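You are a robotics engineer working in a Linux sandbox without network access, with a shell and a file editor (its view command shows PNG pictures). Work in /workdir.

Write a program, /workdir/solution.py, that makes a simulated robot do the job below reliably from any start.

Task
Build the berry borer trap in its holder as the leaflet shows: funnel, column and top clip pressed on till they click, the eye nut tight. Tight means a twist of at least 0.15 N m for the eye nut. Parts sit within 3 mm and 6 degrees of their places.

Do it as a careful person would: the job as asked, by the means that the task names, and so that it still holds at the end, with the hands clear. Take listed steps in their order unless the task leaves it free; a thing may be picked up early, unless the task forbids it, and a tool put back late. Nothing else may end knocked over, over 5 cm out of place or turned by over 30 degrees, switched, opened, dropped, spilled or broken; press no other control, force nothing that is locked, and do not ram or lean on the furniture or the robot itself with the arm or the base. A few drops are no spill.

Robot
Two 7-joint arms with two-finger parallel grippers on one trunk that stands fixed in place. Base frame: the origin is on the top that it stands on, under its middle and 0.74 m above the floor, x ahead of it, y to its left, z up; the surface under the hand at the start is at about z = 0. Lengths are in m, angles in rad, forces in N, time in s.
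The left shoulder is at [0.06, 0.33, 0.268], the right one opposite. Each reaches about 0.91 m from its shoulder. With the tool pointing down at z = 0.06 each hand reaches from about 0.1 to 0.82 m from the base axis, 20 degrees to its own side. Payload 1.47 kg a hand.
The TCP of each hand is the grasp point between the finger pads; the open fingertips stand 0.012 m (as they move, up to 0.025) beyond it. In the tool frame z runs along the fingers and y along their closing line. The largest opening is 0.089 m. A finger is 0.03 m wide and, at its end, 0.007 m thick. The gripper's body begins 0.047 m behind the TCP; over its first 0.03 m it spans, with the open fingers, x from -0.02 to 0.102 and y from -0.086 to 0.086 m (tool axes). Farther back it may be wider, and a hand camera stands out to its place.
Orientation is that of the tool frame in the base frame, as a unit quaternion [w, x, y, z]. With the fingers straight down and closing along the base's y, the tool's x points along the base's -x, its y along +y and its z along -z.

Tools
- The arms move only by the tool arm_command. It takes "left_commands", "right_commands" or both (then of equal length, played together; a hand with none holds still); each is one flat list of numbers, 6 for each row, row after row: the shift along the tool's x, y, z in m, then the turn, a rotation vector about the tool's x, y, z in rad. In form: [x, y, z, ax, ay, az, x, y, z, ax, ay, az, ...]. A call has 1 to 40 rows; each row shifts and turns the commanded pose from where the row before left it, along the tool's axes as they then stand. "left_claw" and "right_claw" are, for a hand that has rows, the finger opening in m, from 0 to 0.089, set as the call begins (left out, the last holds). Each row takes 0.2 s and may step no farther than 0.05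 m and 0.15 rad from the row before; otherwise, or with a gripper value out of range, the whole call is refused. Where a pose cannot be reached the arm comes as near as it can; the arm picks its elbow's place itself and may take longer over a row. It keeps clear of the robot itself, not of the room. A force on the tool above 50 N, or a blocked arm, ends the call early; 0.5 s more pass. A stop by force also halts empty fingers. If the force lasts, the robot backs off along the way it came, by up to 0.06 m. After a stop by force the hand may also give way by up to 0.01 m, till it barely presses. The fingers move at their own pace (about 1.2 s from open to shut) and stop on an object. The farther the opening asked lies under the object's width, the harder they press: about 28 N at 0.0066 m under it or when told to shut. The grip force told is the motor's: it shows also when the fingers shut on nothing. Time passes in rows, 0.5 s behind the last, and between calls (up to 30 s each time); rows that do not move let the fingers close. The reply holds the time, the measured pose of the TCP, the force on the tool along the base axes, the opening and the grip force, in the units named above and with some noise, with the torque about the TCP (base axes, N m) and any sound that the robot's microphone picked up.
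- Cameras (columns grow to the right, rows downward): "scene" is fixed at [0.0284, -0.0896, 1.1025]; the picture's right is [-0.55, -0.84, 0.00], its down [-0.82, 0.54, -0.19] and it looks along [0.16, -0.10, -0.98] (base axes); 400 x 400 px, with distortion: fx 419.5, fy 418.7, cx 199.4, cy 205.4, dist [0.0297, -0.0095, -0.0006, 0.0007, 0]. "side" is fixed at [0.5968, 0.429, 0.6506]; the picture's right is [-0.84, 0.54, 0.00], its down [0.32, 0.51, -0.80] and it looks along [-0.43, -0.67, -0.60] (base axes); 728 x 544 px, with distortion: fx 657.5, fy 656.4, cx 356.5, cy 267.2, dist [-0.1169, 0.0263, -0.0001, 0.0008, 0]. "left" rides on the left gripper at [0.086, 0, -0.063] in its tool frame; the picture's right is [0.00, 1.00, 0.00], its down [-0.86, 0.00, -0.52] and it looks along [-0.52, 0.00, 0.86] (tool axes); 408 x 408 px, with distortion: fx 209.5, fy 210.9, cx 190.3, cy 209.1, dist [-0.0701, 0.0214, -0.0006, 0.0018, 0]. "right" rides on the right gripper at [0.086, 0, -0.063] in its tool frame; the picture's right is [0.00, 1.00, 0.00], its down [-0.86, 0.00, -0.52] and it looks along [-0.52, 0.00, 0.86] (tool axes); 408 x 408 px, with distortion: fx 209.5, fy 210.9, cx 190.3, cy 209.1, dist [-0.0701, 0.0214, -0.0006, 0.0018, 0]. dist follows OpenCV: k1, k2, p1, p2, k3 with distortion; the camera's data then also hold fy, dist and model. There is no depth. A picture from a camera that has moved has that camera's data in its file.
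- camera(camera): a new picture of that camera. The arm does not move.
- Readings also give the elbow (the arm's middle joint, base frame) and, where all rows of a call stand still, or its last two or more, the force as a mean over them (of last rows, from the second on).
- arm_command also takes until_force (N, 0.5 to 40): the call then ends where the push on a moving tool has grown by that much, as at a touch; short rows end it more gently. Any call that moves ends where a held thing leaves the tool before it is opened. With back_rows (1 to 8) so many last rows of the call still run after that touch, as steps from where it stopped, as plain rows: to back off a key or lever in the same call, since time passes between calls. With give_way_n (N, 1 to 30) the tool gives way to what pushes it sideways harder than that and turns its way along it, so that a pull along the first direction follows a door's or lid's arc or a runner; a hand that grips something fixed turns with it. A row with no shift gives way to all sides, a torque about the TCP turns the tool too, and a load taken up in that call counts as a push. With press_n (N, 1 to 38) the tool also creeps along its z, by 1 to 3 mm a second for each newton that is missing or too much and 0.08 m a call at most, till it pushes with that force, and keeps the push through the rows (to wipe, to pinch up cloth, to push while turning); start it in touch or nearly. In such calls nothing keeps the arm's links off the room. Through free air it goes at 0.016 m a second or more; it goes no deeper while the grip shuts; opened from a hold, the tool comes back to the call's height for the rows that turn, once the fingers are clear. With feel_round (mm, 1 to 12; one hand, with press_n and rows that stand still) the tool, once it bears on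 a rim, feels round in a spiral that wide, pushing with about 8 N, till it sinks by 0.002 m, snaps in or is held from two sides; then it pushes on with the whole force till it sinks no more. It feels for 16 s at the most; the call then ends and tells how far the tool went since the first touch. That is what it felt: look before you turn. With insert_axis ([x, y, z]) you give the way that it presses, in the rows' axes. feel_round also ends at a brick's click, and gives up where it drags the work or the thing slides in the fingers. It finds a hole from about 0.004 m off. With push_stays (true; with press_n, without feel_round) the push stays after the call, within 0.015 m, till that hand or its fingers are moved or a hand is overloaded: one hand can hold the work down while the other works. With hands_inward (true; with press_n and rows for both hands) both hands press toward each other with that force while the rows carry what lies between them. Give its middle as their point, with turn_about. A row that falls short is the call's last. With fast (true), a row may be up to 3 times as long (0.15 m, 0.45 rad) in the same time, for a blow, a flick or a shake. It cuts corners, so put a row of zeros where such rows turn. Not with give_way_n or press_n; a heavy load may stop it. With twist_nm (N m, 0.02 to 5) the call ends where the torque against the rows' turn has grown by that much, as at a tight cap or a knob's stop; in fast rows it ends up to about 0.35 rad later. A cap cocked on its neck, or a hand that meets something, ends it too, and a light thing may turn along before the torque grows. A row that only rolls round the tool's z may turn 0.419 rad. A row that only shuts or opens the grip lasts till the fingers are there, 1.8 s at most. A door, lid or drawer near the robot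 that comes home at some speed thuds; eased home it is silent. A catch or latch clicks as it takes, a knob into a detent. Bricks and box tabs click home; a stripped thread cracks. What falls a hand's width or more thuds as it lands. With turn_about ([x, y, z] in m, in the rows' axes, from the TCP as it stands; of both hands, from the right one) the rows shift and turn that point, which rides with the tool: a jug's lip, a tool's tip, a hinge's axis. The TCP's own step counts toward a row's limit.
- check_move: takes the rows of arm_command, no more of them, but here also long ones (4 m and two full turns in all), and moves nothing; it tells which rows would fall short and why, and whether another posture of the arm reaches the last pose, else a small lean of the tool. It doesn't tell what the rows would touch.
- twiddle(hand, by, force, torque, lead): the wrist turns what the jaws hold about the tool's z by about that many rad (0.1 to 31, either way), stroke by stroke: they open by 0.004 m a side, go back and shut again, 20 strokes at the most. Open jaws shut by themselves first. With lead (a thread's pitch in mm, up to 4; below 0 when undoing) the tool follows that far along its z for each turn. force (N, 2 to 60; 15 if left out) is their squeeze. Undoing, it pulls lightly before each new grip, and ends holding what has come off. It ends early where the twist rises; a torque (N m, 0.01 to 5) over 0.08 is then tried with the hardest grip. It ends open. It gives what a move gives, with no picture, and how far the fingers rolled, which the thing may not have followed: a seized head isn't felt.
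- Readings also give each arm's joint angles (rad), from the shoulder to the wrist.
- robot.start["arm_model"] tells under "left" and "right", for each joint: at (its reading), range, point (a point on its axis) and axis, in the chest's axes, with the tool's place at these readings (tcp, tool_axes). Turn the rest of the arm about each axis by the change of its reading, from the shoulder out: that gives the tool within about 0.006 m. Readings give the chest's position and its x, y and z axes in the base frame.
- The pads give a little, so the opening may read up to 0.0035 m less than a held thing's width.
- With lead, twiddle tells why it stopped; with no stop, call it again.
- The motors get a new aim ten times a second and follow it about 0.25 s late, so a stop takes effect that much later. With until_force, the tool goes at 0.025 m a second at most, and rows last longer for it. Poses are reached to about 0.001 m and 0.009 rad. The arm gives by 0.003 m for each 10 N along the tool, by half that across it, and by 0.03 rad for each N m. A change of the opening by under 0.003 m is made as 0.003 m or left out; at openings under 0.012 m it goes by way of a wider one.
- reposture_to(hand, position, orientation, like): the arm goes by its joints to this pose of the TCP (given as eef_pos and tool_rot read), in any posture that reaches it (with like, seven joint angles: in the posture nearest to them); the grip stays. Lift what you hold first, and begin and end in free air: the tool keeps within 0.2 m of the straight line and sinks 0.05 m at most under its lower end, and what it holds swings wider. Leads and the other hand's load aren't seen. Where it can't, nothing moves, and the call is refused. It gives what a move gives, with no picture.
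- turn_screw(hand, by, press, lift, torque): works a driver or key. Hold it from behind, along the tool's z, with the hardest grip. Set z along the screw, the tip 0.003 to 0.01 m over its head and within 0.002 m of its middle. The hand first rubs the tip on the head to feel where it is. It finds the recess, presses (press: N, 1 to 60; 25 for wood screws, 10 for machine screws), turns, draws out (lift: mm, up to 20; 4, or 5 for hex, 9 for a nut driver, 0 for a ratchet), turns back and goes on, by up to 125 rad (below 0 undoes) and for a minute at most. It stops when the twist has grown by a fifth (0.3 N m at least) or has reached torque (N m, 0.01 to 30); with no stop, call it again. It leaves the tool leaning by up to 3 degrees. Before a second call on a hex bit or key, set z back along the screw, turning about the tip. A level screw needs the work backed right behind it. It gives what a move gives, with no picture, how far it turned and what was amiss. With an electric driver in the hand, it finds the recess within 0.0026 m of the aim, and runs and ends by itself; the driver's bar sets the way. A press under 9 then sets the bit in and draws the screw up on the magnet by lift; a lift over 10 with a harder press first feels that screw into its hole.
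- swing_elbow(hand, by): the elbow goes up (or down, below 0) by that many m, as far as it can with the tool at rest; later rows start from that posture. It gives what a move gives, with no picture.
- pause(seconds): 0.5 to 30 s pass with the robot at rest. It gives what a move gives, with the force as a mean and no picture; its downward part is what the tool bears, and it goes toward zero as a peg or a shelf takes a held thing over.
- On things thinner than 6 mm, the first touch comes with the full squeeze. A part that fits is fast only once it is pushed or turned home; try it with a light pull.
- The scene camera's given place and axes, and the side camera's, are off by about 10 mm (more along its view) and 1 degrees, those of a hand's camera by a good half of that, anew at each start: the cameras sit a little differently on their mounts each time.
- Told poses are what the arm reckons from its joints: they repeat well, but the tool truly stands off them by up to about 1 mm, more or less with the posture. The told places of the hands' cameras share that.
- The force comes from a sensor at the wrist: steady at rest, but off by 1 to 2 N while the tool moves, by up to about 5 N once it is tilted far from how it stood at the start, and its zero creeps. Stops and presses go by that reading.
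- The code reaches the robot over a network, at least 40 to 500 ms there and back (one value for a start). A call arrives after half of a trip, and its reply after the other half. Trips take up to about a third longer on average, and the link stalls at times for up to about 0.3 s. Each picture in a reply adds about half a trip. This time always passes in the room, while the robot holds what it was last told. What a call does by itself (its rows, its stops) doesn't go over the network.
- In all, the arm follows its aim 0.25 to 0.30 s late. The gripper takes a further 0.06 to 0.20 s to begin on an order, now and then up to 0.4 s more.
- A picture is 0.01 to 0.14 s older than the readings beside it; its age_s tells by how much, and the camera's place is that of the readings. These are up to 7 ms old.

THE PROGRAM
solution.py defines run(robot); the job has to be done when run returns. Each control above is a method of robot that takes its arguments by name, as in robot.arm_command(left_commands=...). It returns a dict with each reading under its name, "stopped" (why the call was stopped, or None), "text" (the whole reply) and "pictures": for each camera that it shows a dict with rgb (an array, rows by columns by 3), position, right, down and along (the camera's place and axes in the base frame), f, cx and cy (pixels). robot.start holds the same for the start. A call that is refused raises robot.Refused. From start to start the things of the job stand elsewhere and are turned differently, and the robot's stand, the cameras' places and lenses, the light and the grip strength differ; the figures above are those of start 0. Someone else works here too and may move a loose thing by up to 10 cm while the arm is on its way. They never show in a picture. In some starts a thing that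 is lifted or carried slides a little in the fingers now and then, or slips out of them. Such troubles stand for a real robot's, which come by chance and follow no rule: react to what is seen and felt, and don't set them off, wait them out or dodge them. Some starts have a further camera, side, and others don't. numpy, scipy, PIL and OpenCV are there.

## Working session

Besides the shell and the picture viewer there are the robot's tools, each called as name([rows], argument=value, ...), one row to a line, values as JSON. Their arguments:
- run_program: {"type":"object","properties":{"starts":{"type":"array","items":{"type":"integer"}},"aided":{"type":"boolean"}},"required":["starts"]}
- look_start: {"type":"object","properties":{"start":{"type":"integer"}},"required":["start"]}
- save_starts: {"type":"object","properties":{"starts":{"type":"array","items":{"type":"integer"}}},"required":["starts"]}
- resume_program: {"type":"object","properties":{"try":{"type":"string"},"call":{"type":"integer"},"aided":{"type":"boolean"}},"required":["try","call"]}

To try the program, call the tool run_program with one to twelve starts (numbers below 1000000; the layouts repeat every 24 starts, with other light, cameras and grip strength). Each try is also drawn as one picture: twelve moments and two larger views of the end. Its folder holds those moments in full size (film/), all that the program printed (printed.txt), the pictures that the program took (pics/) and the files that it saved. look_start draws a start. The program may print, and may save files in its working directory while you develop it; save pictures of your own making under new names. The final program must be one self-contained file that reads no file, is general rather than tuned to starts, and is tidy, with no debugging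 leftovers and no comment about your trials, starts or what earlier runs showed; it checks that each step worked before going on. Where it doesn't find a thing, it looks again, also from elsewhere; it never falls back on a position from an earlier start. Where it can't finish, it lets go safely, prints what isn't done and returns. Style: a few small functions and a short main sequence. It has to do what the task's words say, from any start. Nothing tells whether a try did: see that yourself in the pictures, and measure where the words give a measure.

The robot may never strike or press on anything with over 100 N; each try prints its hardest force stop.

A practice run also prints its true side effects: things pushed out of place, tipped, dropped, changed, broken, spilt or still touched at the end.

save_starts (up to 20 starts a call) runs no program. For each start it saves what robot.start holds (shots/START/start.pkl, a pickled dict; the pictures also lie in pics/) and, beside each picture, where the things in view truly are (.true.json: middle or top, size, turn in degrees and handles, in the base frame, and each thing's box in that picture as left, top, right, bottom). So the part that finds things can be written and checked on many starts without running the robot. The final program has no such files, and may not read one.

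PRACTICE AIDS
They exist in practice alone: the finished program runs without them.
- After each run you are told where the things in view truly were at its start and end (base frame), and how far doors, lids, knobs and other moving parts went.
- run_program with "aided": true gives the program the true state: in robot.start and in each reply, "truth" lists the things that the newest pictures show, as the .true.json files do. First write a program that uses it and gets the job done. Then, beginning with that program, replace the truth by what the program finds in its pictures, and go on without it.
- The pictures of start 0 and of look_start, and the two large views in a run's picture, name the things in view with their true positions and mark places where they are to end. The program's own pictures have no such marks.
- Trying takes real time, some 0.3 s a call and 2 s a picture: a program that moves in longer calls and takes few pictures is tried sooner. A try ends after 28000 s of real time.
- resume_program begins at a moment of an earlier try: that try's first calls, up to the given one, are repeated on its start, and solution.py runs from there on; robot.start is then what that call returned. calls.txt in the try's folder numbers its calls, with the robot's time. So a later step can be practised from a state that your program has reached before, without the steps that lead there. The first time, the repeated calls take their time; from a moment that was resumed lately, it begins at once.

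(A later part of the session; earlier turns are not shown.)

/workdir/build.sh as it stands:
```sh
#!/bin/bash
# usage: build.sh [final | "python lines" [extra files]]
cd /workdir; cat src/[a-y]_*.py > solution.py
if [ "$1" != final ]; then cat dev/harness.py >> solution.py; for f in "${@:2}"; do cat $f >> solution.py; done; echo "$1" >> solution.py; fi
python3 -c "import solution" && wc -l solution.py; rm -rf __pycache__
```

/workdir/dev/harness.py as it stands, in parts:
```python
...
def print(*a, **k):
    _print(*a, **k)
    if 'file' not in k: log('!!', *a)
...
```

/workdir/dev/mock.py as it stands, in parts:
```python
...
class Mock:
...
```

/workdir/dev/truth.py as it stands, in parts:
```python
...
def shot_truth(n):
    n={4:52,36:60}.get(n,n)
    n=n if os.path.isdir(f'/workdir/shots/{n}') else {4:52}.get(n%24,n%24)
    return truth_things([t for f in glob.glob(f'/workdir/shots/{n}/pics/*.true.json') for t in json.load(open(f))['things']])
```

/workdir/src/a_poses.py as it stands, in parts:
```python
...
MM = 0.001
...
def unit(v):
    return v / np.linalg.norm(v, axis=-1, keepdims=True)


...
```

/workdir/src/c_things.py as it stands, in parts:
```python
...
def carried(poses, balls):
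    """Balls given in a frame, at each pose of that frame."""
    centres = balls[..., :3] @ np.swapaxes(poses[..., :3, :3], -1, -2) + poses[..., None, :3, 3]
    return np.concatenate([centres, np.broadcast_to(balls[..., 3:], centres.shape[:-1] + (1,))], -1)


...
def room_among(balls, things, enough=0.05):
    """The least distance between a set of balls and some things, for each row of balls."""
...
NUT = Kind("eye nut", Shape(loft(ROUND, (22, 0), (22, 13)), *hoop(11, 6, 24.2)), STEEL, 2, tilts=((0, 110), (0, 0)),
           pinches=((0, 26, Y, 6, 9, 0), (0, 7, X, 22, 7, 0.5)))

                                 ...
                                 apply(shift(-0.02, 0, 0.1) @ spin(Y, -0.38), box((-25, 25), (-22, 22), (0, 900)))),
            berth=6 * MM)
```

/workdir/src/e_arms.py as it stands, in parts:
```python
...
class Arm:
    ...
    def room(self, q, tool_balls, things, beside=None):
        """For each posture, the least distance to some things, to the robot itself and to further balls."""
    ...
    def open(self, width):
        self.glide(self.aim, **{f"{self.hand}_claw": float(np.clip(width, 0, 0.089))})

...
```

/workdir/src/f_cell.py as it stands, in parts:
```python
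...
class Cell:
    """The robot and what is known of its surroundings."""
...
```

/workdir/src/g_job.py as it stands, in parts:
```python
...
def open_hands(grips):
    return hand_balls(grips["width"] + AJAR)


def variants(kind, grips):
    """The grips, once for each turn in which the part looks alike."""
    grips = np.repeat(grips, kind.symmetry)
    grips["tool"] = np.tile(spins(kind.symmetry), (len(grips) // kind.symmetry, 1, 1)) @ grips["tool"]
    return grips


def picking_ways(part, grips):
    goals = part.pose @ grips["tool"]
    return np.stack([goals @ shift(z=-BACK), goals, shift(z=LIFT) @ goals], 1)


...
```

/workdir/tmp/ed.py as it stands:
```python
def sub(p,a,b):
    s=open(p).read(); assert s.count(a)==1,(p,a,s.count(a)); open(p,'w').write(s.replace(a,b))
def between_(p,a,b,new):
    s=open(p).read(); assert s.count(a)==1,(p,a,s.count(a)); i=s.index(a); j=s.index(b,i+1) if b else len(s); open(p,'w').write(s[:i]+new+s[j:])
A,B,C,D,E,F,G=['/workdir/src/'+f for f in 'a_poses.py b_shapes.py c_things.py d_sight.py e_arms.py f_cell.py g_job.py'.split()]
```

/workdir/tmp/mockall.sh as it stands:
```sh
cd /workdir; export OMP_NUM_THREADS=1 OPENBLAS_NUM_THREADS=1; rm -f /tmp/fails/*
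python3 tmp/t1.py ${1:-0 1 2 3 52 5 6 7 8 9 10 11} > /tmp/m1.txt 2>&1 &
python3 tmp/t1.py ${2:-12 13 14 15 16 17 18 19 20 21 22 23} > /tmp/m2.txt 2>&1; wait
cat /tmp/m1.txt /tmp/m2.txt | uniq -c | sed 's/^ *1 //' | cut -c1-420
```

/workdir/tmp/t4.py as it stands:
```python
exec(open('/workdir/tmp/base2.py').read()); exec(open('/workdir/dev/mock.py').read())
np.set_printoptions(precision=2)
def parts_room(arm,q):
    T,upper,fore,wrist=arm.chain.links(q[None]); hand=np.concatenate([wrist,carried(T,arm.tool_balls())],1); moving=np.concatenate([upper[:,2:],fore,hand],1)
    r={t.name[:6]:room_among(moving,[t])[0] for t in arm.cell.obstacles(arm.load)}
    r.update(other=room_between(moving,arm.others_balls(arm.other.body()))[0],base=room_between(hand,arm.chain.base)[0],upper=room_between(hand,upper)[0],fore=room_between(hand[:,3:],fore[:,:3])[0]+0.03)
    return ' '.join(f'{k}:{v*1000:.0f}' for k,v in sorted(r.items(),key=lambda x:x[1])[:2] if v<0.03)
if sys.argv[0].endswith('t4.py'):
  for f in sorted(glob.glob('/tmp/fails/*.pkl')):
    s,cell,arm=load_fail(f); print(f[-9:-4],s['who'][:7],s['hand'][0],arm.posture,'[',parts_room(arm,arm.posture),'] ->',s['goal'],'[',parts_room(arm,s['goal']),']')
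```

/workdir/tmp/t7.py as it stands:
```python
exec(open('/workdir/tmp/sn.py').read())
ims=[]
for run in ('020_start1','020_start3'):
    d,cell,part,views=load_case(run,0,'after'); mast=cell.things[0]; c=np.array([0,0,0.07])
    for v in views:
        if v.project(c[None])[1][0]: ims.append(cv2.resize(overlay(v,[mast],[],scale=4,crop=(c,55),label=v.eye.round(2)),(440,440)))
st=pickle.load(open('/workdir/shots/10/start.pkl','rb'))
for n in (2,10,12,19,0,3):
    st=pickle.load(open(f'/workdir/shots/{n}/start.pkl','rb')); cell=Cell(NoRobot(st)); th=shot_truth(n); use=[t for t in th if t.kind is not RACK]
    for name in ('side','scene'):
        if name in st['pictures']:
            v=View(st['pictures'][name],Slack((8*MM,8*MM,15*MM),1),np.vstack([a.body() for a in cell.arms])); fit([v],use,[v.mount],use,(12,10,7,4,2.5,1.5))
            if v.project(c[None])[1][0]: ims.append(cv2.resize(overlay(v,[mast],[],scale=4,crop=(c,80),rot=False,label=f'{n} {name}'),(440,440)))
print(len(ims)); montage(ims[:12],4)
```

```bash
cd /workdir && export OMP_NUM_THREADS=1 OPENBLAS_NUM_THREADS=1; cat tmp/t5.py; cat tmp/sn.py; python3 tmp/t5.py 2>&1 | head -50
```

```text
exec(open('/workdir/tmp/t4.py').read())
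for n in (2,10):
    m=Mock(n); cell=Cell(m); th=shot_truth(n); part=[t for t in th if t.kind is NUT][0]; cell.things+=th; cell.room.pop()
    print(n,part.middle,part.pose[:3,2],[ (t.name,t.middle[:2]) for t in th if np.linalg.norm(t.middle-part.middle)<0.16])
    grips=variants(NUT,NUT.grips); ways=picking_ways(part,grips)
    for t in cell.obstacles(part): 
        r=np.min([room_among(carried(ways[:,k],open_hands(grips)),[t]) for k in range(3)],0)
        if (r<0).any(): print('  ',t.name,(r>0).sum(),len(r))
    r=np.min([room_among(carried(ways[:,k],open_hands(grips)),cell.obstacles(part)) for k in range(3)],0); print('  all',(r>0).sum(),np.sort(lean_of(ways[r>0,1],-Z)/DEG).round())
    for arm in cell.arms:
        index,q=arm.chain.postures(ways[r>0,1]); print('  ',arm.hand,len(q)); 
        for i in np.argsort(-arm.room(q,hand_balls(np.array(0.03)),cell.obstacles(part)))[:4]: print('     ',q[i],parts_room(arm,q[i]))
exec(open('/workdir/tmp/cs.py').read().split("if __name__")[0])
def load_snap(run,i):
    s=pickle.load(open(glob.glob(f'/workdir/runs/{run}*/snap{i if isinstance(i,str) else "%02d"%i}.pkl')[0],'rb'))
    cell=Cell(NoRobot(s['state'])); every=[Thing(KIND_OF[n],T.copy()) for n,T in s['every']]
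    cell.things,cell.room,cell.trap,parts=([every[i] for i in s[k]] for k in('things','room','trap','parts')); cell.slots=s['slots']
    for a,x in zip(cell.arms,s['arms']): a.mount.found,a.load,a.hold,a.aim,a.failures=x['mount'].copy(),None if x['load'] is None else every[x['load']],x['hold'],x['aim'],x['failures']
    return cell,parts
def topmap(cell,balls=(),out='/tmp/a.png',k=900):
    im=np.full((int(1.4*k),int(1.3*k),3),255,np.uint8); f=lambda p:np.stack([(p[...,0]+0.2)*k,(0.6-p[...,1])*k],-1).astype(np.int32)
    for t in cell.things+cell.room[1:2]:
        for so in t.kind.bulk.solids: cv2.polylines(im,[cv2.convexHull(f(apply(t.pose,so.reshape(-1,3))))],True,(0,0,0),1)
    for b in list(balls)+[a.chain.base[i] for a in cell.arms for i in(0,5)]: cv2.circle(im,tuple(map(int,f(b))),int(b[3]*k),(0,0,255),1)
    cv2.imwrite(out,im)
2 [0.09 0.03 0.01] [ 0.02 -0.94 -0.34] [('catch jar', array([0.05, 0.12])), ('eye nut', array([0.09, 0.03]))]
   bench 78 488
   camera mast 194 488
   catch jar 276 488
   lift strainer 460 488
   funnel 472 488
  all 0 []
Traceback (most recent call last):
  File "/workdir/tmp/t5.py", line 11, in <module>
    index,q=arm.chain.postures(ways[r>0,1]); print('  ',arm.hand,len(q));
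            ~~~~~~~~~~~~~~~~~~^^^^^^^^^^^^^
  File "/workdir/src/e_arms.py", line 54, in postures
    index, swivel, flip = np.array(list(itertools.product(range(len(goals)), (0, -0.6, 0.6), (0, 1)))).T
    ^^^^^^^^^^^^^^^^^^^
ValueError: not enough values to unpack (expected 3, got 0)
```

```bash
cd /workdir && export OMP_NUM_THREADS=1 OPENBLAS_NUM_THREADS=1; sed -i 's/cell.things+=th;/cell.things+=[t for t in th if t.kind in (NUT,LEAFLET)]+[Thing(HOLDER,pickle.load(open("dev\/holders.pkl","rb"))[n][0])];/' tmp/t5.py; python3 tmp/t5.py 2>&1 | head -40; cat tmp/t4.py | head -20
```

```text
2 [0.09 0.03 0.01] [ 0.02 -0.94 -0.34] [('catch jar', array([0.05, 0.12])), ('eye nut', array([0.09, 0.03]))]
   bench 78 488
   camera mast 194 488
  all 0 []
Traceback (most recent call last):
  File "/workdir/tmp/t5.py", line 11, in <module>
    index,q=arm.chain.postures(ways[r>0,1]); print('  ',arm.hand,len(q));
            ~~~~~~~~~~~~~~~~~~^^^^^^^^^^^^^
  File "/workdir/src/e_arms.py", line 54, in postures
    index, swivel, flip = np.array(list(itertools.product(range(len(goals)), (0, -0.6, 0.6), (0, 1)))).T
    ^^^^^^^^^^^^^^^^^^^
ValueError: not enough values to unpack (expected 3, got 0)
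exec(open('/workdir/tmp/base2.py').read()); exec(open('/workdir/dev/mock.py').read())
np.set_printoptions(precision=2)
def parts_room(arm,q):
    T,upper,fore,wrist=arm.chain.links(q[None]); hand=np.concatenate([wrist,carried(T,arm.tool_balls())],1); moving=np.concatenate([upper[:,2:],fore,hand],1)
    r={t.name[:6]:room_among(moving,[t])[0] for t in arm.cell.obstacles(arm.load)}
    r.update(other=room_between(moving,arm.others_balls(arm.other.body()))[0],base=room_between(hand,arm.chain.base)[0],upper=room_between(hand,upper)[0],fore=room_between(hand[:,3:],fore[:,:3])[0]+0.03)
    return ' '.join(f'{k}:{v*1000:.0f}' for k,v in sorted(r.items(),key=lambda x:x[1])[:2] if v<0.03)
if sys.argv[0].endswith('t4.py'):
  for f in sorted(glob.glob('/tmp/fails/*.pkl')):
    s,cell,arm=load_fail(f); print(f[-9:-4],s['who'][:7],s['hand'][0],arm.posture,'[',parts_room(arm,arm.posture),'] ->',s['goal'],'[',parts_room(arm,s['goal']),']')
```

```bash
cd /workdir && export OMP_NUM_THREADS=1 OPENBLAS_NUM_THREADS=1; cat > /tmp/q.py <<'EOF'
exec(open('/workdir/tmp/t4.py').read())
np.set_printoptions(precision=3)
n=2; m=Mock(n); cell=Cell(m); th=shot_truth(n); part=[t for t in th if t.kind is NUT][0]; print(part.middle)
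grips=variants(NUT,NUT.grips); ways=picking_ways(part,grips)
rb=room_among(carried(ways[:,1],open_hands(grips)),cell.room[:1]); rm=np.array([room_among(carried(ways[:,k],open_hands(grips)),cell.things[:1]) for k in range(3)]).T
for i in np.flatnonzero(rb>0)[::2]:
    print(ways[i,1,:3,2],ways[i,1,:3,0],round(grips['cost'][i],2),round(rb[i]*1000),(rm[i]*1000).round())
EOF
python3 /tmp/q.py; python3 tmp/t7.py
```

```text
[0.085 0.03  0.008]
[-0.016  0.906 -0.423] [-0.007  0.423  0.906] 1.4 0 [  2. -27. -10.]
[-0.013  0.766 -0.643] [-0.011  0.643  0.766] 1.4 7 [ -9. -27. -10.]
[-0.01   0.573 -0.819] [ 0.014 -0.819 -0.574] 1.4 7 [-16. -33.  -9.]
[-0.01   0.573 -0.819] [-0.014  0.819  0.574] 1.4 7 [-16. -33.  -9.]
[-0.006  0.342 -0.94 ] [ 0.016 -0.94  -0.342] 1.4 8 [-10. -26.  -6.]
[-0.006  0.342 -0.94 ] [-0.016  0.94   0.342] 1.4 8 [-10. -26.  -6.]
[-0.002  0.087 -0.996] [ 0.017 -0.996 -0.087] 1.4 8 [ -6. -22.  -0.]
[-0.002  0.087 -0.996] [-0.017  0.996  0.087] 1.4 8 [ -6. -22.  -0.]
[ 0.003 -0.174 -0.985] [ 0.017 -0.985  0.174] 0.86 2 [14. -7.  1.]
[ 0.003 -0.174 -0.985] [ 0.017 -0.985  0.174] 1.4 8 [ -1. -17.  -3.]
[ 0.003 -0.174 -0.985] [-0.017  0.985 -0.174] 1.4 8 [ -1. -17.  -3.]
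[ 0.003 -0.174 -0.985] [-0.017  0.985 -0.174] 1.4 5 [14. -5.  2.]
[ 0.007 -0.423 -0.906] [ 0.016 -0.906  0.423] 1.04 4 [24.  3. -1.]
[ 0.007 -0.423 -0.906] [ 0.016 -0.906  0.423] 1.4 7 [16.  3. -1.]
[ 0.007 -0.423 -0.906] [-0.016  0.906 -0.423] 1.04 4 [24. -4. -1.]
[ 0.007 -0.423 -0.906] [-0.016  0.906 -0.423] 1.4 7 [16. -4. -1.]
[ 0.011 -0.643 -0.766] [ 0.013 -0.766  0.643] 0.86 4 [32.  7. -1.]
[ 0.011 -0.643 -0.766] [-0.013  0.766 -0.643] 1.04 1 [41. 10. -1.]
[ 0.011 -0.643 -0.766] [-0.013  0.766 -0.643] 1.4 7 [34.  7. -1.]
[ 0.014 -0.819 -0.574] [ 0.01  -0.573  0.819] 1.4 6 [49.  9. -1.]
[ 0.014 -0.819 -0.574] [ 0.01  -0.573  0.819] 1.4 6 [49.  9. -1.]
[ 0.011 -0.643 -0.766] [-0.013  0.766 -0.643] 0.86 4 [32.  7. -1.]
[ 0.011 -0.643 -0.766] [ 0.013 -0.766  0.643] 1.04 1 [41.  4. -1.]
[ 0.011 -0.643 -0.766] [ 0.013 -0.766  0.643] 1.4 7 [34.  7. -1.]
[ 0.007 -0.423 -0.906] [-0.016  0.906 -0.423] 1.04 4 [24. -4. -1.]
[ 0.007 -0.423 -0.906] [-0.016  0.906 -0.423] 1.4 7 [16. -4. -1.]
[ 0.007 -0.423 -0.906] [ 0.016 -0.906  0.423] 1.04 4 [24.  3. -1.]
[ 0.007 -0.423 -0.906] [ 0.016 -0.906  0.423] 1.4 7 [16.  3. -1.]
[ 0.003 -0.174 -0.985] [-0.017  0.985 -0.174] 1.4 8 [ -1. -17.  -3.]
[ 0.003 -0.174 -0.985] [-0.017  0.985 -0.174] 1.4 5 [14. -5.  2.]
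[ 0.003 -0.174 -0.985] [ 0.017 -0.985  0.174] 0.86 2 [14. -7.  1.]
[ 0.003 -0.174 -0.985] [ 0.017 -0.985  0.174] 1.4 8 [ -1. -17.  -3.]
[-0.002  0.087 -0.996] [-0.017  0.996  0.087] 1.4 8 [ -6. -22.  -0.]
[-0.002  0.087 -0.996] [ 0.017 -0.996 -0.087] 1.4 8 [ -6. -22.  -0.]
[-0.006  0.342 -0.94 ] [-0.016  0.94   0.342] 1.4 8 [-10. -26.  -6.]
[-0.006  0.342 -0.94 ] [ 0.016 -0.94  -0.342] 1.4 8 [-10. -26.  -6.]
[-0.01   0.573 -0.819] [-0.014  0.819  0.574] 1.4 7 [-16. -33.  -9.]
[-0.01   0.573 -0.819] [ 0.014 -0.819 -0.574] 1.4 7 [-16. -33.  -9.]
[-0.013  0.766 -0.643] [-0.011  0.643  0.766] 1.4 7 [ -9. -27. -10.]
21
```

View /tmp/a.png

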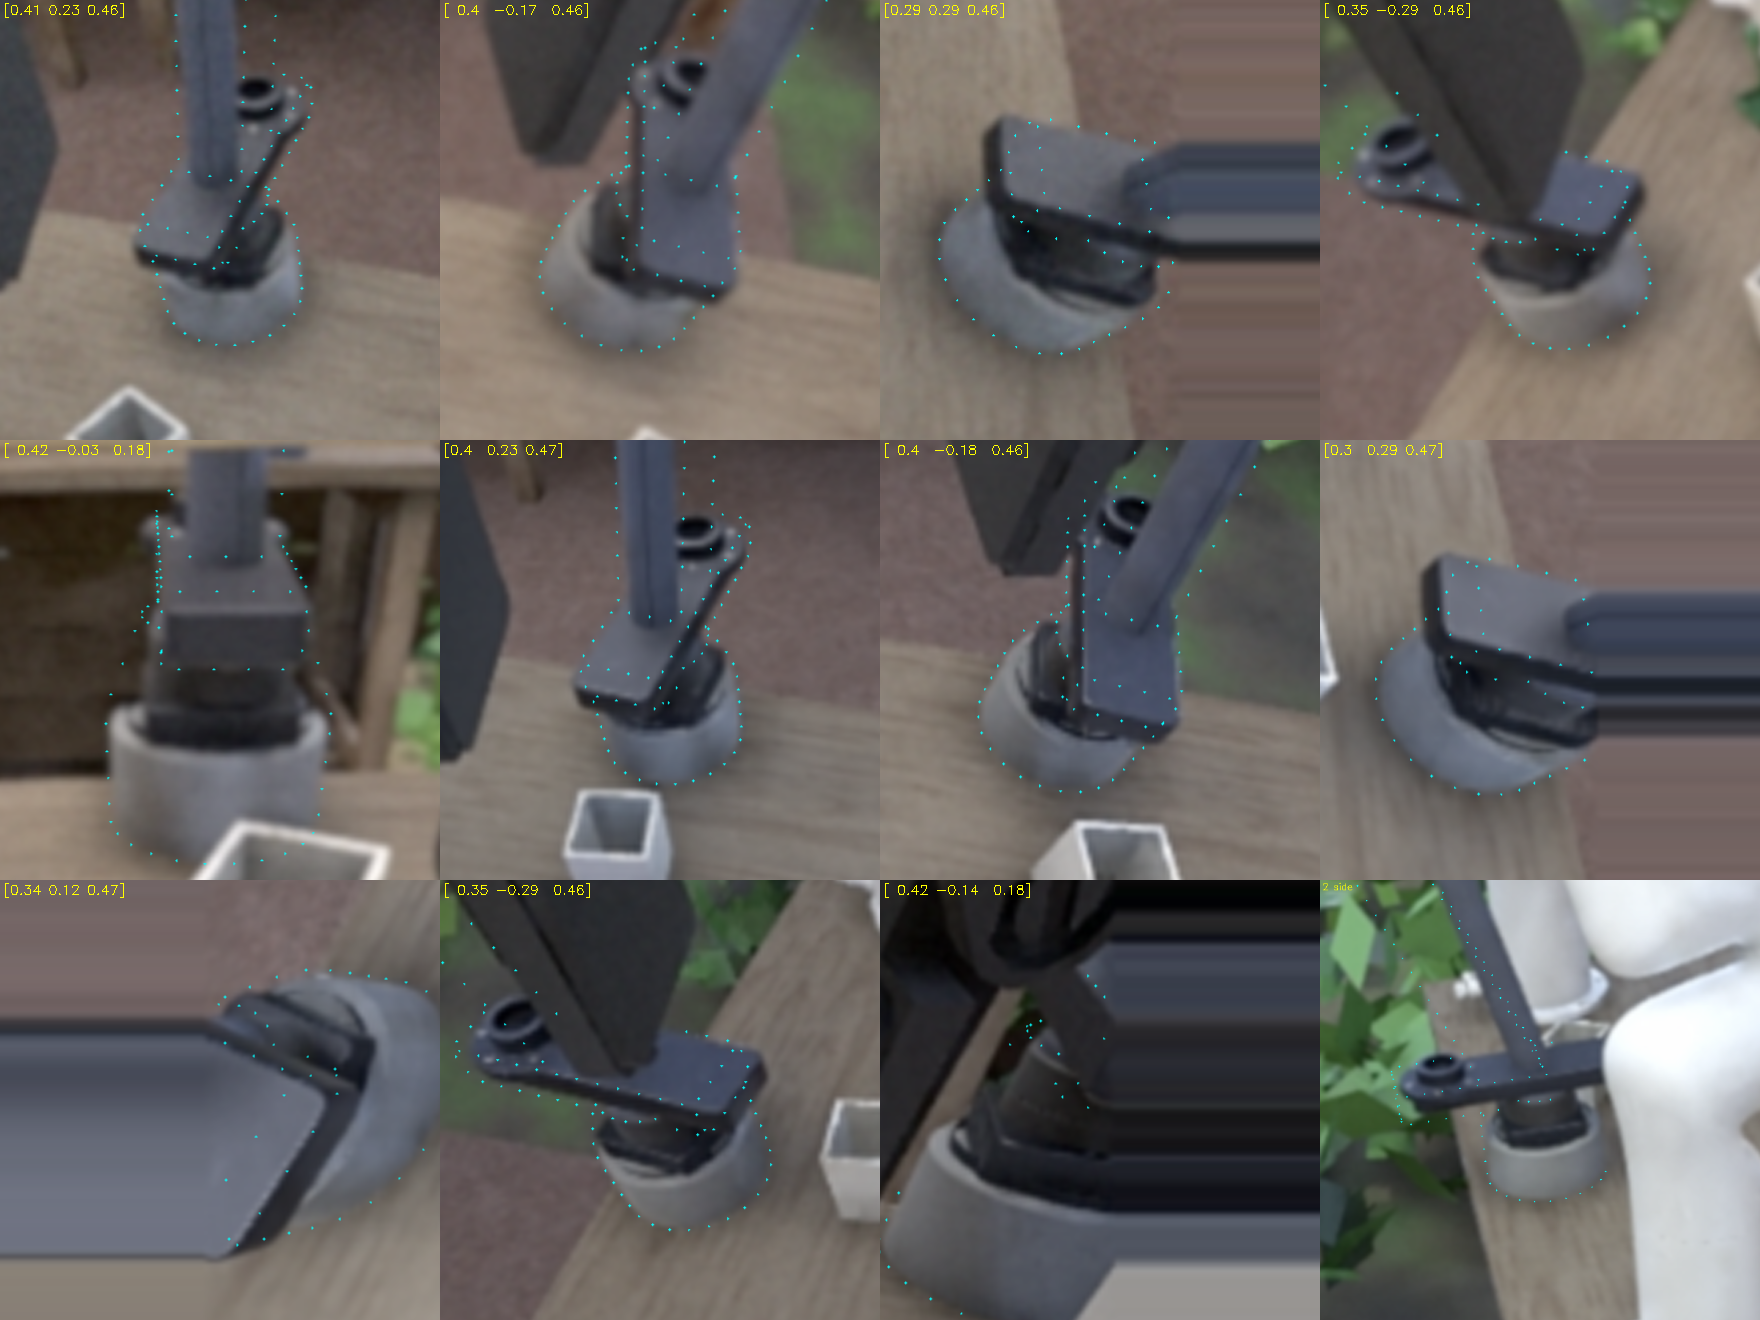

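```bash
cd /workdir && python3 - <<'EOF'
exec(open('/workdir/tmp/ed.py').read())
sub(C,"pinches=((0, 26, Y, 6, 9, 0), (0, 7, X, 22, 7, 0.5)))","pinches=((0, 26, Y, 6, 9, 0), *[(0, 7, unit(X + k * 0.18 * Y), 22, 7, 0.5 + k * k) for k in (0, 1, -1)]))")
sub(C,"            berth=6 * MM)\n","            berth=5 * MM)\n")
EOF
bash tmp/mockall.sh "2" "10"; ./build.sh ""; cat > tmp/sum.sh <<'EOF'
# sum.sh RUN : one line per start
for d in /workdir/runs/$1_*; do echo "$(basename $d): $(grep -c REFUSED $d/trace.txt) refusals; $(grep -E '== (STEP|END)' $d/trace.txt | tail -2 | tr '\n' ' ')"; done
EOF
```

```text
2 calls 295 reps 119 pics 111 sim 662 cpu 26 <lumn 1.7> <lumn 0.4> <vial inf> <vial 1.3> vial:r30/30c0.5 <clip 1.0> <clip 0.3>  jar:r15/15c0.4 iner:l0/0c0.7 nnel:l0/0c0.1 lumn:r30/60c1.0 vane:r15/15c0.8 vane:r0/0c0.8 vane:r0/0c0.6 vane:r0/0c0.6 vial:r0/0c0.6 clip:r15/15c0.4 roof:r0/0c0.4  nut:r14/120c5.3  nut:l90/0c0.9
10 calls 290 reps 112 pics 112 sim 653 cpu 31 <lumn 3.5> <lumn 0.4> <clip 0.9> <clip 0.4>  jar:r15/15c0.4 iner:l0/0c0.7 nnel:l0/0c0.1 lumn:l30/120c2.7 lumn:r69/0c0.6 vane:r30/30c1.0 vane:l15/15c0.8 vane:l15/15c0.8 vane:r0/0c0.7 vial:r15/15c0.8 clip:l0/0c0.4 roof:r0/0c0.5  nut:r10/120c3.7  nut:l56/0c0.8
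1620 solution.py
```

run_program(starts=[0,1,2,5,6,8])

```text
start 0: the program ran to its end; ended at 804 s after 461 calls; force stops 0; side effects: none; picture: runs/026_start0/film.png
truly, at the start (base frame, m): catch jar middle [0.076, -0.177, 0.031], turned -82.0 degrees; lift strainer middle [0.363, -0.137, 0.039], turned -136.0 degrees; trap vane middle [0.261, -0.43, 0.04], turned -92.0 degrees; trap vane middle [0.297, -0.431, 0.04], turned -92.0 degrees; trap vane middle [0.333, -0.432, 0.04], turned -92.0 degrees; trap vane middle [0.369, -0.434, 0.04], turned -92.0 degrees; lure vial middle [0.215, -0.116, 0.026], turned -127.0 degrees; rain roof middle [0.27, -0.628, 0.016], turned 155.0 degrees; trap funnel middle [0.296, 0.083, 0.038], turned 99.0 degrees; slotted column middle [0.392, -0.321, 0.018], turned 104.0 degrees; top clip middle [0.189, -0.304, 0.029], turned -143.0 degrees; eye nut middle [0.247, -0.065, 0.008], turned 54.0 degrees; leaflet middle [0.579, -0.318, 0.133], turned -103.0 degrees
truly, at the end (base frame, m): catch jar middle [0.28, -0.215, 0.039], turned -94.0 degrees; lift strainer middle [0.28, -0.216, 0.051], turned 176.0 degrees; trap vane middle [0.318, -0.218, 0.146], turned -4.0 degrees; trap vane middle [0.278, -0.252, 0.146], turned -94.0 degrees; trap vane middle [0.243, -0.213, 0.146], turned -4.0 degrees; trap vane middle [0.283, -0.178, 0.146], turned -94.0 degrees; lure vial middle [0.281, -0.215, 0.184], turned -127.0 degrees; rain roof middle [0.281, -0.215, 0.219], turned -170.0 degrees; trap funnel middle [0.28, -0.215, 0.098], turned 86.0 degrees; slotted column middle [0.28, -0.215, 0.153], turned 176.0 degrees; top clip middle [0.28, -0.215, 0.214], turned 176.0 degrees; eye nut middle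 [0.28, -0.215, 0.253], turned 104.0 degrees
the left hand got no hold of the catch jar
the catch jar is not where it was

start 1: the program ran to its end; ended at 822 s after 443 calls; force stops 0; side effects: none; picture: runs/026_start1/film.png
truly, at the start (base frame, m): catch jar middle [0.177, 0.011, 0.031], turned -22.0 degrees; lift strainer middle [0.057, 0.216, 0.039], turned 144.0 degrees; trap vane middle [0.307, -0.252, 0.04], turned -87.0 degrees; trap vane middle [0.343, -0.25, 0.04], turned -87.0 degrees; trap vane middle [0.379, -0.249, 0.04], turned -87.0 degrees; trap vane middle [0.415, -0.247, 0.04], turned -87.0 degrees; lure vial middle [0.241, -0.018, 0.026], turned 30.0 degrees; rain roof middle [0.307, -0.48, 0.016], turned 66.0 degrees; trap funnel middle [0.387, 0.308, 0.038], turned -46.0 degrees; slotted column middle [0.444, -0.117, 0.018], turned 145.0 degrees; top clip middle [0.262, -0.15, 0.029], turned -2.0 degrees; eye nut middle [0.391, 0.028, 0.008], turned 109.0 degrees; leaflet middle [0.636, -0.017, 0.133], turned -79.0 degrees
truly, at the end (base frame, m): catch jar middle [0.307, -0.037, 0.039], turned 1.0 degrees; lift strainer middle [0.307, -0.038, 0.051], turned -89.0 degrees; trap vane middle [0.345, -0.036, 0.146], turned 2.0 degrees; trap vane middle [0.306, 0.0, 0.146], turned -89.0 degrees; trap vane middle [0.27, -0.038, 0.146], turned 1.0 degrees; trap vane middle [0.308, -0.074, 0.146], turned -88.0 degrees; lure vial middle [0.307, -0.036, 0.184], turned -10.0 degrees; rain roof middle [0.308, -0.036, 0.219], turned 137.0 degrees; trap funnel middle [0.307, -0.037, 0.098], turned -89.0 degrees; slotted column middle [0.307, -0.037, 0.153], turned 91.0 degrees; top clip middle [0.307, -0.037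, 0.214], turned 1.0 degrees; eye nut middle [0.307, -0.037, 0.253], turned 78.0 degrees

start 2: the program ran to its end; ended at 849 s after 499 calls; force stops 0; side effects: none; picture: runs/026_start2/film.png
truly, at the start (base frame, m): catch jar middle [0.054, 0.123, 0.031], turned -124.0 degrees; lift strainer middle [0.231, -0.133, 0.039], turned -46.0 degrees; trap vane middle [0.271, -0.454, 0.04], turned -91.0 degrees; trap vane middle [0.307, -0.454, 0.04], turned -91.0 degrees; trap vane middle [0.343, -0.455, 0.04], turned -91.0 degrees; trap vane middle [0.379, -0.456, 0.04], turned -91.0 degrees; lure vial middle [0.222, -0.247, 0.026], turned 33.0 degrees; rain roof middle [0.307, -0.609, 0.016], turned 71.0 degrees; trap funnel middle [0.374, 0.024, 0.038], turned -143.0 degrees; slotted column middle [0.386, -0.335, 0.018], turned -73.0 degrees; top clip middle [0.41, -0.201, 0.029], turned -16.0 degrees; eye nut middle [0.085, 0.03, 0.008], turned 1.0 degrees; leaflet middle [0.599, -0.317, 0.133], turned -83.0 degrees
truly, at the end (base frame, m): catch jar middle [0.287, -0.239, 0.039], turned -93.0 degrees; lift strainer middle [0.288, -0.239, 0.051], turned -2.0 degrees; trap vane middle [0.289, -0.202, 0.146], turned 87.0 degrees; trap vane middle [0.324, -0.241, 0.146], turned 177.0 degrees; trap vane middle [0.285, -0.277, 0.146], turned -93.0 degrees; trap vane middle [0.25, -0.237, 0.146], turned -3.0 degrees; lure vial middle [0.288, -0.239, 0.184], turned -22.0 degrees; rain roof middle [0.287, -0.239, 0.219], turned 154.0 degrees; trap funnel middle [0.287, -0.239, 0.098], turned 177.0 degrees; slotted column middle [0.287, -0.239, 0.153], turned -93.0 degrees; top clip middle [0.287, -0.239, 0.214], turned -3.0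 degrees; eye nut middle [0.287, -0.239, 0.253], turned -61.0 degrees

start 5: the program ran to its end; ended at 1206 s after 640 calls; force stops 10, the hardest at 82 N; side effects: none; picture: runs/026_start5/film.png
truly, at the start (base frame, m): catch jar middle [0.19, -0.197, 0.031], turned -80.0 degrees; lift strainer middle [0.048, -0.189, 0.039], turned -82.0 degrees; trap vane middle [0.288, -0.468, 0.04], turned -90.0 degrees; trap vane middle [0.324, -0.468, 0.04], turned -90.0 degrees; trap vane middle [0.36, -0.468, 0.04], turned -90.0 degrees; trap vane middle [0.396, -0.468, 0.04], turned -90.0 degrees; lure vial middle [0.106, -0.489, 0.026], turned 74.0 degrees; rain roof middle [0.361, -0.666, 0.016], turned 164.0 degrees; trap funnel middle [0.271, 0.038, 0.038], turned -84.0 degrees; slotted column middle [0.479, -0.356, 0.018], turned 87.0 degrees; top clip middle [0.296, -0.131, 0.029], turned -178.0 degrees; eye nut middle [0.401, 0.154, 0.008], turned -86.0 degrees; leaflet middle [0.612, -0.237, 0.133], turned -86.0 degrees
truly, at the end (base frame, m): catch jar middle [0.298, -0.253, 0.039], turned -1.0 degrees; lift strainer middle [0.298, -0.253, 0.051], turned -91.0 degrees; trap vane middle [0.261, -0.252, 0.146], turned -1.0 degrees; trap vane middle [0.299, -0.216, 0.146], turned 89.0 degrees; trap vane middle [0.335, -0.254, 0.146], turned -1.0 degrees; trap vane middle [0.297, -0.29, 0.146], turned -91.0 degrees; lure vial middle [0.297, -0.253, 0.184], turned -72.0 degrees; rain roof middle [0.298, -0.253, 0.219], turned -151.0 degrees; trap funnel middle [0.298, -0.253, 0.098], turned -91.0 degrees; slotted column middle [0.298, -0.253, 0.153], turned -1.0 degrees; top clip middle [0.298, -0.253, 0.214], turned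 179.0 degrees; eye nut middle [0.298, -0.253, 0.253], turned 62.0 degrees
the vane catches 70 mm above its seat
the left hand did not get there (stopped in row 5 (left hand): the arm was blocked (arm near the robot's body); the commanded pose is now the measured one)
the vane could not be passed to the other hand
the vane is not where it was
the lure vial catches 24 mm above its seat
the lure vial does not show in the hand
the right hand got no hold of the rain roof

start 6: the program ran to its end; ended at 778 s after 457 calls; force stops 1, the hardest at 54 N; side effects: none; picture: runs/026_start6/film.png
truly, at the start (base frame, m): catch jar middle [0.183, -0.251, 0.031], turned 171.0 degrees; lift strainer middle [0.349, 0.252, 0.039], turned -137.0 degrees; trap vane middle [0.245, -0.379, 0.04], turned -91.0 degrees; trap vane middle [0.281, -0.379, 0.04], turned -91.0 degrees; trap vane middle [0.317, -0.38, 0.04], turned -91.0 degrees; trap vane middle [0.353, -0.381, 0.04], turned -91.0 degrees; lure vial middle [0.171, -0.194, 0.026], turned -71.0 degrees; rain roof middle [0.203, -0.543, 0.016], turned 175.0 degrees; trap funnel middle [0.201, 0.076, 0.038], turned -128.0 degrees; slotted column middle [0.386, -0.199, 0.018], turned 156.0 degrees; top clip middle [0.103, -0.1, 0.029], turned -48.0 degrees; eye nut middle [0.432, 0.069, 0.008], turned 37.0 degrees; leaflet middle [0.601, -0.125, 0.133], turned -101.0 degrees
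truly, at the end (base frame, m): catch jar middle [0.261, -0.165, 0.041], turned 179.0 degrees; lift strainer middle [0.26, -0.179, 0.057], turned 179.0 degrees; trap vane middle [0.245, -0.379, 0.04], turned -91.0 degrees; trap vane middle [0.281, -0.379, 0.04], turned -91.0 degrees; trap vane middle [0.317, -0.38, 0.04], turned -91.0 degrees; trap vane middle [0.264, 0.136, 0.025], turned -4.0 degrees; lure vial middle [0.171, -0.194, 0.026], turned -71.0 degrees; rain roof middle [0.203, -0.543, 0.016], turned 175.0 degrees; trap funnel middle [0.259, -0.218, 0.08], turned -92.0 degrees; slotted column middle [0.258, -0.27, 0.097], turned 179.0 degrees; top clip middle [0.103, -0.1, 0.029], turned -48.0 degrees; eye nut middle [0.432, 0.069, 0.008], turned 37.0 degrees
the vane is not where it was
the vane is not where it was
the vane is not where it was
the vane is not where it was
the vane is not where it was
the vane is not where it was
the vane is not where it was
the vane is not where it was
the vane is not where it was
the vane is not where it was
Stopped: the vane could not be handled. Not done: vane, vane, vane, vane, lure vial, top clip, rain roof, eye nut.

start 8: the program ran to its end; ended at 841 s after 548 calls; force stops 0; side effects: none; picture: runs/026_start8/film.png
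truly, at the start (base frame, m): catch jar middle [0.159, -0.126, 0.031], turned -108.0 degrees; lift strainer middle [-0.006, 0.178, 0.039], turned 160.0 degrees; trap vane middle [0.434, -0.274, 0.04], turned -39.0 degrees; trap vane middle [0.456, -0.246, 0.04], turned -39.0 degrees; trap vane middle [0.479, -0.218, 0.04], turned -39.0 degrees; trap vane middle [0.502, -0.19, 0.04], turned -39.0 degrees; lure vial middle [0.097, -0.067, 0.026], turned 56.0 degrees; rain roof middle [0.609, -0.349, 0.016], turned -151.0 degrees; trap funnel middle [0.124, 0.095, 0.038], turned -72.0 degrees; slotted column middle [0.228, -0.409, 0.018], turned 76.0 degrees; top clip middle [0.354, -0.215, 0.029], turned 73.0 degrees; eye nut middle [-0.008, -0.216, 0.008], turned 96.0 degrees; leaflet middle [0.55, 0.035, 0.133], turned -37.0 degrees
truly, at the end (base frame, m): catch jar middle [0.274, -0.13, 0.039], turned -131.0 degrees; lift strainer middle [0.273, -0.129, 0.051], turned -40.0 degrees; trap vane middle [0.302, -0.154, 0.146], turned -41.0 degrees; trap vane middle [0.298, -0.102, 0.146], turned -131.0 degrees; trap vane middle [0.246, -0.105, 0.146], turned -41.0 degrees; trap vane middle [0.25, -0.157, 0.146], turned -131.0 degrees; lure vial middle [0.273, -0.13, 0.184], turned -52.0 degrees; rain roof middle [0.274, -0.129, 0.219], turned -109.0 degrees; trap funnel middle [0.274, -0.13, 0.098], turned -131.0 degrees; slotted column middle [0.274, -0.13, 0.153], turned 49.0 degrees; top clip middle [0.274, -0.13, 0.214], turned 139.0 degrees; eye nut middle [0.274, -0.13, 0.253], turned -99.0 degrees
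the left hand got no hold of the catch jar
the catch jar is not where it was
the lift strainer catches 58 mm above its seat
the right hand got no hold of the rain roof
```

```bash
cd /workdir && cp -r src old/src_026; bash tmp/sum.sh 026; grep -n -E "stopped" runs/026_start6/trace.txt | grep -v FORCE | cut -c1-330; n=$(grep -n -E "stopped" runs/026_start6/trace.txt | grep -v FORCE | head -1 | cut -d: -f1); sed -n "$((n-24)),$((n+12))p" runs/026_start6/trace.txt | grep -v camera | cut -c1-220
```

```text
026_start0: 17 refusals; == STEP 11 eye nut after call 361 clock 610 cpu 62 == END calls 444 cpu 71 
026_start1: 0 refusals; == STEP 11 eye nut after call 363 clock 635 cpu 66 == END calls 443 cpu 74 
026_start2: 56 refusals; == STEP 11 eye nut after call 363 clock 661 cpu 60 == END calls 443 cpu 69 
026_start5: 8 refusals; == STEP 11 eye nut after call 556 clock 1012 cpu 101 == END calls 632 cpu 114 
026_start6: 6 refusals; == STEP 4 vane after call 199 clock 298 cpu 38 == END calls 451 cpu 160 
026_start8: 45 refusals; == STEP 11 eye nut after call 425 clock 659 cpu 59 == END calls 503 cpu 71 
286:231 arm_co R lower>touch {'until_force': 4, 'rows': '40:[53.3, 3.4, 26.2][-0.8, -0.5, -0.2]'} t349 p[265.2, -182.0, 210.0] w2.9 F[0.6, -0.2, 4.4] stops so far: 1, the hardest at 54 N | stopped in row 2 (right hand): the force on the tool passed its limit at 54 N (the readings are from after the stop); the commanded pose is n
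212 arm_co L present>watch>open {'left_claw': 0.089} t320 p[331.8, 456.6, 350.3] w88.7 F[-0.3, 0.0, 0.3] 
213 repost L present>watch>look_at>go  t324 p[351.8, -71.3, 231.6] w88.7 F[-0.6, 0.4, 0.2] 
   CASE 28 load vane: True ratings [0.43] moved [-0.6, 3.8, 0.1] turned [1.1, 0.5, 0.1] cpu 0.4
215 arm_co R present>move {'rows': '2:[5.6, 0.7, 30.7][1.4, -0.4, -0.3]'} t325 p[259.9, -132.2, 261.4] w2.9 F[0.0, -0.2, 0.1] 
218 repost L present>watch>look_at>go  t330 p[314.4, -36.3, 232.2] w88.7 F[-0.4, -0.2, 0.2] 
   CASE 29 load vane: True ratings [0.47] moved [0.4, 0.5, -0.1] turned [-1.3, -0.4, -0.3] cpu 0.7
220 arm_co R lower {'rows': '2:[-0.1, -0.9, 6.8][-1.4, 0.5, -0.2]'} t332 p[261.5, -132.1, 253.9] w2.9 F[0.1, 0.1, 0.3] 
221 arm_co R lower>touch {'until_force': 4, 'rows': '40:[-0.0, -0.1, 59.5][-0.0, -0.0, -0.0]'} t340 p[261.2, -131.6, 207.4] w2.9 F[-0.1, -0.1, 1.1] stopped in row 35 (right hand): FORCE
222 arm_co R lower {'rows': '1:[0.3, -0.1, -3.0][-0.1, -0.0, -0.1]'} t340 p[261.4, -131.6, 210.2] w2.9 F[0.2, -0.6, 0.3] 
   CASE 30 load vane: True ratings [0.41] moved [-0.5, 16.6, 11.1] turned [-0.8, 34.4, 0.3] cpu 0.5
225 arm_co R lower {'rows': '8:[31.6, -1.8, 19.6][-0.7, -34.4, 0.8]'} t343 p[266.2, -155.6, 199.9] w3.2 F[-7.3, 12.7, 33.8] 
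226 arm_co R lower>touch {'until_force': 4, 'rows': '35:[31.3, 3.0, 41.7][-0.1, 0.3, 0.2]'} t345 p[266.1, -154.4, 200.4] w2.9 F[-1.2, 4.7, 4.0] stopped in row 3 (right hand): FORCE
227 arm_co R lower {'rows': '2:[0.9, 3.7, -4.6][-0.0, 0.6, 0.2]'} t346 p[263.1, -158.2, 203.8] w2.9 F[0.7, 2.1, 2.7] heard: pop
   CASE 31 load vane: True ratings [0.34] moved [0.5, 12.7, -21.9] turned [0.1, 34.2, 1.3] cpu 0.5
230 arm_co R lower {'rows': '6:[17.1, 1.9, -9.7][0.1, -33.9, -0.0]'} t348 p[264.8, -182.0, 209.5] w2.9 F[-4.8, 1.1, 45.5] 
231 arm_co R lower>touch {'until_force': 4, 'rows': '40:[53.3, 3.4, 26.2][-0.8, -0.5, -0.2]'} t349 p[265.2, -182.0, 210.0] w2.9 F[0.6, -0.2, 4.4] stops so far: 1, the hardest at 54 N | stopped in row 2 (right hand): the 
232 arm_co R lower {'rows': '2:[-4.2, 5.2, 4.0][-0.9, -0.6, -0.2]'} t350 p[259.2, -176.6, 211.2] w2.9 F[0.6, 0.1, 0.0] stops so far: 1, the hardest at 54 N
   CASE 32 load vane: True ratings [0.35] moved [-0.9, -21.0, -10.2] turned [1.0, 14.0, 0.5] cpu 0.4
235 arm_co R lower {'rows': '4:[-8.9, -2.0, 16.5][0.8, -13.9, -0.3]'} t352 p[262.5, -158.0, 215.2] w2.9 F[0.5, -0.5, -0.2] stops so far: 1, the hardest at 54 N
236 arm_co R lower>touch {'until_force': 4, 'rows': '40:[58.7, 0.1, 7.5][0.0, -0.1, -0.0]'} t353 p[262.8, -158.3, 214.9] w2.9 F[0.0, -0.4, 2.1] stops so far: 1, the hardest at 54 N | stopped in row 3 (right hand): FORCE
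237 arm_co R lower {'rows': '1:[-2.7, 0.9, -0.4][0.1, -0.5, -0.1]'} t354 p[261.3, -158.5, 217.5] w2.9 F[0.6, 0.0, -0.4] stops so far: 1, the hardest at 54 N
   CASE 33 load vane: True ratings [0.45] moved [0.9, 19.8, -13.7] turned [0.6, 11.9, -0.4] cpu 0.5
240 arm_co R lower {'rows': '5:[-2.2, 0.4, -20.0][0.0, -11.6, -0.5]'} t356 p[261.1, -179.9, 220.8] w2.9 F[0.3, -3.3, 6.2] stops so far: 1, the hardest at 54 N
241 arm_co R lower>touch {'until_force': 4, 'rows': '40:[58.8, 0.9, -2.7][0.0, -0.8, -0.1]'} t358 p[261.5, -179.9, 221.0] w2.9 F[0.1, -3.1, 3.8] stops so far: 1, the hardest at 54 N | stopped in row 3 (right hand): FORCE
```

```bash
cd /workdir && grep -n -E "stopped|!!|STEP" runs/026_start5/trace.txt | grep -v FORCE | cut -c1-300
```

```text
47:== STEP 0 catch jar after call 33 clock 85 cpu 26
77:== STEP 1 lift strainer after call 57 clock 132 cpu 28
111:== STEP 2 funnel after call 85 clock 184 cpu 32
153:== STEP 3 column after call 121 clock 250 cpu 37
191:== STEP 4 vane after call 154 clock 311 cpu 40
222:== STEP 5 vane after call 180 clock 354 cpu 43
254:== STEP 6 vane after call 207 clock 406 cpu 46
283:232 arm_co R lower {'rows': '12:[49.8, -0.5, 26.1][-0.6, -42.9, -1.2]'} t453 p[302.0, -240.7, 198.5] w2.7 F[-1.0, 3.5, 2.9] stops so far: 1, the hardest at 60 N | stopped in row 11 (right hand): the force on the tool passed its limit at 60 N (the readings are from after the stop); the commanded 
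289:237 arm_co R lower {'rows': '8:[9.3, 1.6, -2.0][-0.8, -45.1, 0.4]'} t459 p[298.9, -248.4, 206.8] w2.7 F[1.3, 7.3, 6.5] stops so far: 2, the hardest at 60 N | stopped in row 5 (right hand): the force on the tool passed its limit at 57 N (the readings are from after the stop); the commanded pose i
291:239 arm_co R lower {'rows': '6:[14.3, 0.5, -3.4][-0.1, -29.1, 0.1]'} t462 p[299.3, -250.6, 212.5] w2.7 F[1.1, 1.8, 6.2] stops so far: 3, the hardest at 64 N | stopped in row 6 (right hand): the force on the tool passed its limit at 64 N (the readings are from after the stop); the commanded pose 
295:242 arm_co R lower {'rows': '5:[6.2, -0.6, -9.2][2.3, -25.9, 2.4]'} t465 p[302.3, -261.2, 214.4] w2.7 F[1.0, 0.6, 5.8] stops so far: 4, the hardest at 82 N | stopped in row 5 (right hand): the force on the tool passed its limit at 82 N (the readings are from after the stop); the commanded pose i
297:244 arm_co R lower {'rows': '3:[6.2, 2.0, 0.6][0.5, -14.6, 1.1]'} t468 p[304.2, -267.5, 215.3] w2.7 F[1.5, -1.7, 2.9] stops so far: 5, the hardest at 82 N | stopped in row 3 (right hand): the force on the tool passed its limit at 56 N (the readings are from after the stop); the commanded pose is
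301:247 arm_co R lower {'rows': '5:[-1.8, 5.6, 23.7][-1.3, -17.0, -1.3]'} t471 p[306.5, -269.8, 219.9] w2.7 F[1.7, -3.0, 0.0] stops so far: 6, the hardest at 82 N | stopped in row 5 (right hand): the force on the tool passed its limit at 64 N (the readings are from after the stop); the commanded pos
303:249 arm_co R lower {'rows': '6:[9.2, 7.5, 22.8][-2.1, -13.5, -1.5]'} t474 p[305.5, -267.2, 218.7] w2.7 F[1.9, 0.0, 0.7] stops so far: 7, the hardest at 82 N | stopped in row 5 (right hand): the force on the tool passed its limit at 64 N (the readings are from after the stop); the commanded pose 
313:257 arm_co R lower {'rows': '4:[7.7, 7.7, 16.5][0.8, -8.4, 0.1]'} t483 p[308.1, -260.7, 215.1] w2.7 F[0.6, -9.4, 1.0] stops so far: 8, the hardest at 82 N | stopped in row 2 (right hand): the force on the tool passed its limit at 60 N (the readings are from after the stop); the commanded pose is
315:259 arm_co R lower {'rows': '5:[9.6, 9.8, 20.6][0.1, -9.2, 0.4]'} t486 p[309.0, -261.7, 215.3] w2.7 F[1.2, -8.2, 0.4] stops so far: 9, the hardest at 82 N | stopped in row 5 (right hand): the force on the tool passed its limit at 67 N (the readings are from after the stop); the commanded pose is
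319:262 arm_co R lower {'rows': '9:[38.7, 10.2, -7.2][0.7, -20.3, -0.1]'} t489 p[308.0, -265.4, 213.2] w2.7 F[0.1, -7.3, 1.5] stops so far: 10, the hardest at 82 N | stopped in row 5 (right hand): the force on the tool passed its limit at 72 N (the readings are from after the stop); the commanded po
321:264 arm_co R lower {'rows': '5:[15.4, 10.2, 11.4][0.6, -17.3, 0.1]'} t492 p[309.2, -267.9, 212.4] w2.7 F[0.3, -4.6, -1.2] the right wrist leant on something, up to 44 N | hardest press of base, trunk or arm so far: 41 N | stops so far: 11, the hardest at 82 N | stopped in row 3 (right hand): the
325:267 arm_co R lower {'rows': '4:[6.2, 10.2, 9.2][1.0, -8.3, 1.5]'} t494 p[309.8, -268.8, 213.3] w2.7 F[0.8, -3.1, -2.2] the right wrist leant on something, up to 51 N | hardest press of base, trunk or arm so far: 49 N | stops so far: 12, the hardest at 82 N | stopped in row 3 (right hand): the ar
327:269 arm_co R lower {'rows': '4:[9.1, 11.2, 9.9][1.5, -7.9, 2.1]'} t497 p[310.2, -269.5, 213.4] w2.7 F[0.8, -2.9, -1.9] the right wrist leant on something, up to 69 N | hardest press of base, trunk or arm so far: 67 N | stops so far: 13, the hardest at 82 N | stopped in row 3 (right hand): the ar
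331:272 arm_co R lower {'rows': '4:[9.7, 12.7, 8.0][3.3, -12.9, 2.0]'} t499 p[310.3, -270.2, 214.0] w2.7 F[1.0, -2.6, -1.8] the right wrist leant on something, up to 49 N | hardest press of base, trunk or arm so far: 67 N | stops so far: 14, the hardest at 82 N | stopped in row 2 (right hand): the a
333:274 arm_co R lower {'rows': '4:[12.3, 13.2, 8.0][3.8, -12.8, 2.1]'} t502 p[311.9, -271.7, 213.8] w2.7 F[1.1, -2.0, -0.9] the right wrist leant on something, up to 50 N | hardest press of base, trunk or arm so far: 67 N | stops so far: 15, the hardest at 82 N | stopped in row 2 (right hand): the 
337:277 arm_co R lower {'rows': '7:[-15.2, 12.1, 24.1][4.3, -6.1, 3.5]'} t504 p[312.6, -273.0, 215.0] w2.7 F[0.3, -2.1, -2.3] the right wrist leant on something, up to 26 N | hardest press of base, trunk or arm so far: 67 N | stops so far: 16, the hardest at 82 N | stopped in row 3 (right hand): the
338:!! the vane catches 70 mm above its seat
357:291 arm_co L present>hand_over>grasp>move {'rows': '7:[-40.6, -3.7, 12.0][-4.2, 39.5, 1.1]'} t541 p[205.7, 49.8, 295.8] w17.3 F[-0.4, 0.3, 0.3] hardest press of base, trunk or arm so far: 67 N | stops so far: 17, the hardest at 82 N | stopped in row 5 (left hand): the arm was blocked (arm near t
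358:!! the left hand did not get there (stopped in row 5 (left hand): the arm was blocked (arm near the robot's body); the commanded pose is now the measured one)
367:299 arm_co R present>hand_over>put_down>touch {'until_force': 3, 'rows': '40:[94.7, 5.4, 30.5][0.0, 0.0, 0.0]'} t559 p[332.8, -10.3, 160.3] w2.7 F[1.2, -0.7, -0.6] the right wrist leant on something, up to 57 N | hardest press of base, trunk or arm so far: 67 N | stops so far: 18, the hardest at
370:!! the vane could not be passed to the other hand
378:!! the vane is not where it was
426:== STEP 7 vane after call 346 clock 653 cpu 68
460:== STEP 8 lure vial after call 374 clock 708 cpu 72
542:!! the lure vial catches 24 mm above its seat
558:!! the lure vial does not show in the hand
604:== STEP 9 top clip after call 493 clock 898 cpu 93
639:== STEP 10 rain roof after call 523 clock 954 cpu 97
649:!! the right hand got no hold of the rain roof
679:== STEP 11 eye nut after call 556 clock 1012 cpu 101
753:625 arm_co R screw>roll {'twist_nm': 0.22, 'rows': '32:[0.0, -0.0, 0.7][0.0, 0.0, 179.9]'} t1194 p[298.5, -254.6, 277.8] w5.9 F[-0.1, 0.1, -0.1] T[0.01, 0.07, 0.02] hardest press of base, trunk or arm so far: 67 N | stops so far: 18, the hardest at 82 N | stopped in row 32 (right hand): the torq
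754:626 arm_co R screw>roll {'twist_nm': 0.22, 'rows': '16:[0.0, 0.0, 0.0][0.0, 0.0, 17.2]'} t1196 p[298.6, -254.4, 277.8] w5.9 F[0.1, 0.4, -0.2] T[-0.02, 0.05, 0.0] hardest press of base, trunk or arm so far: 67 N | stops so far: 18, the hardest at 82 N | stopped in row 4 (right hand): the torque g
```

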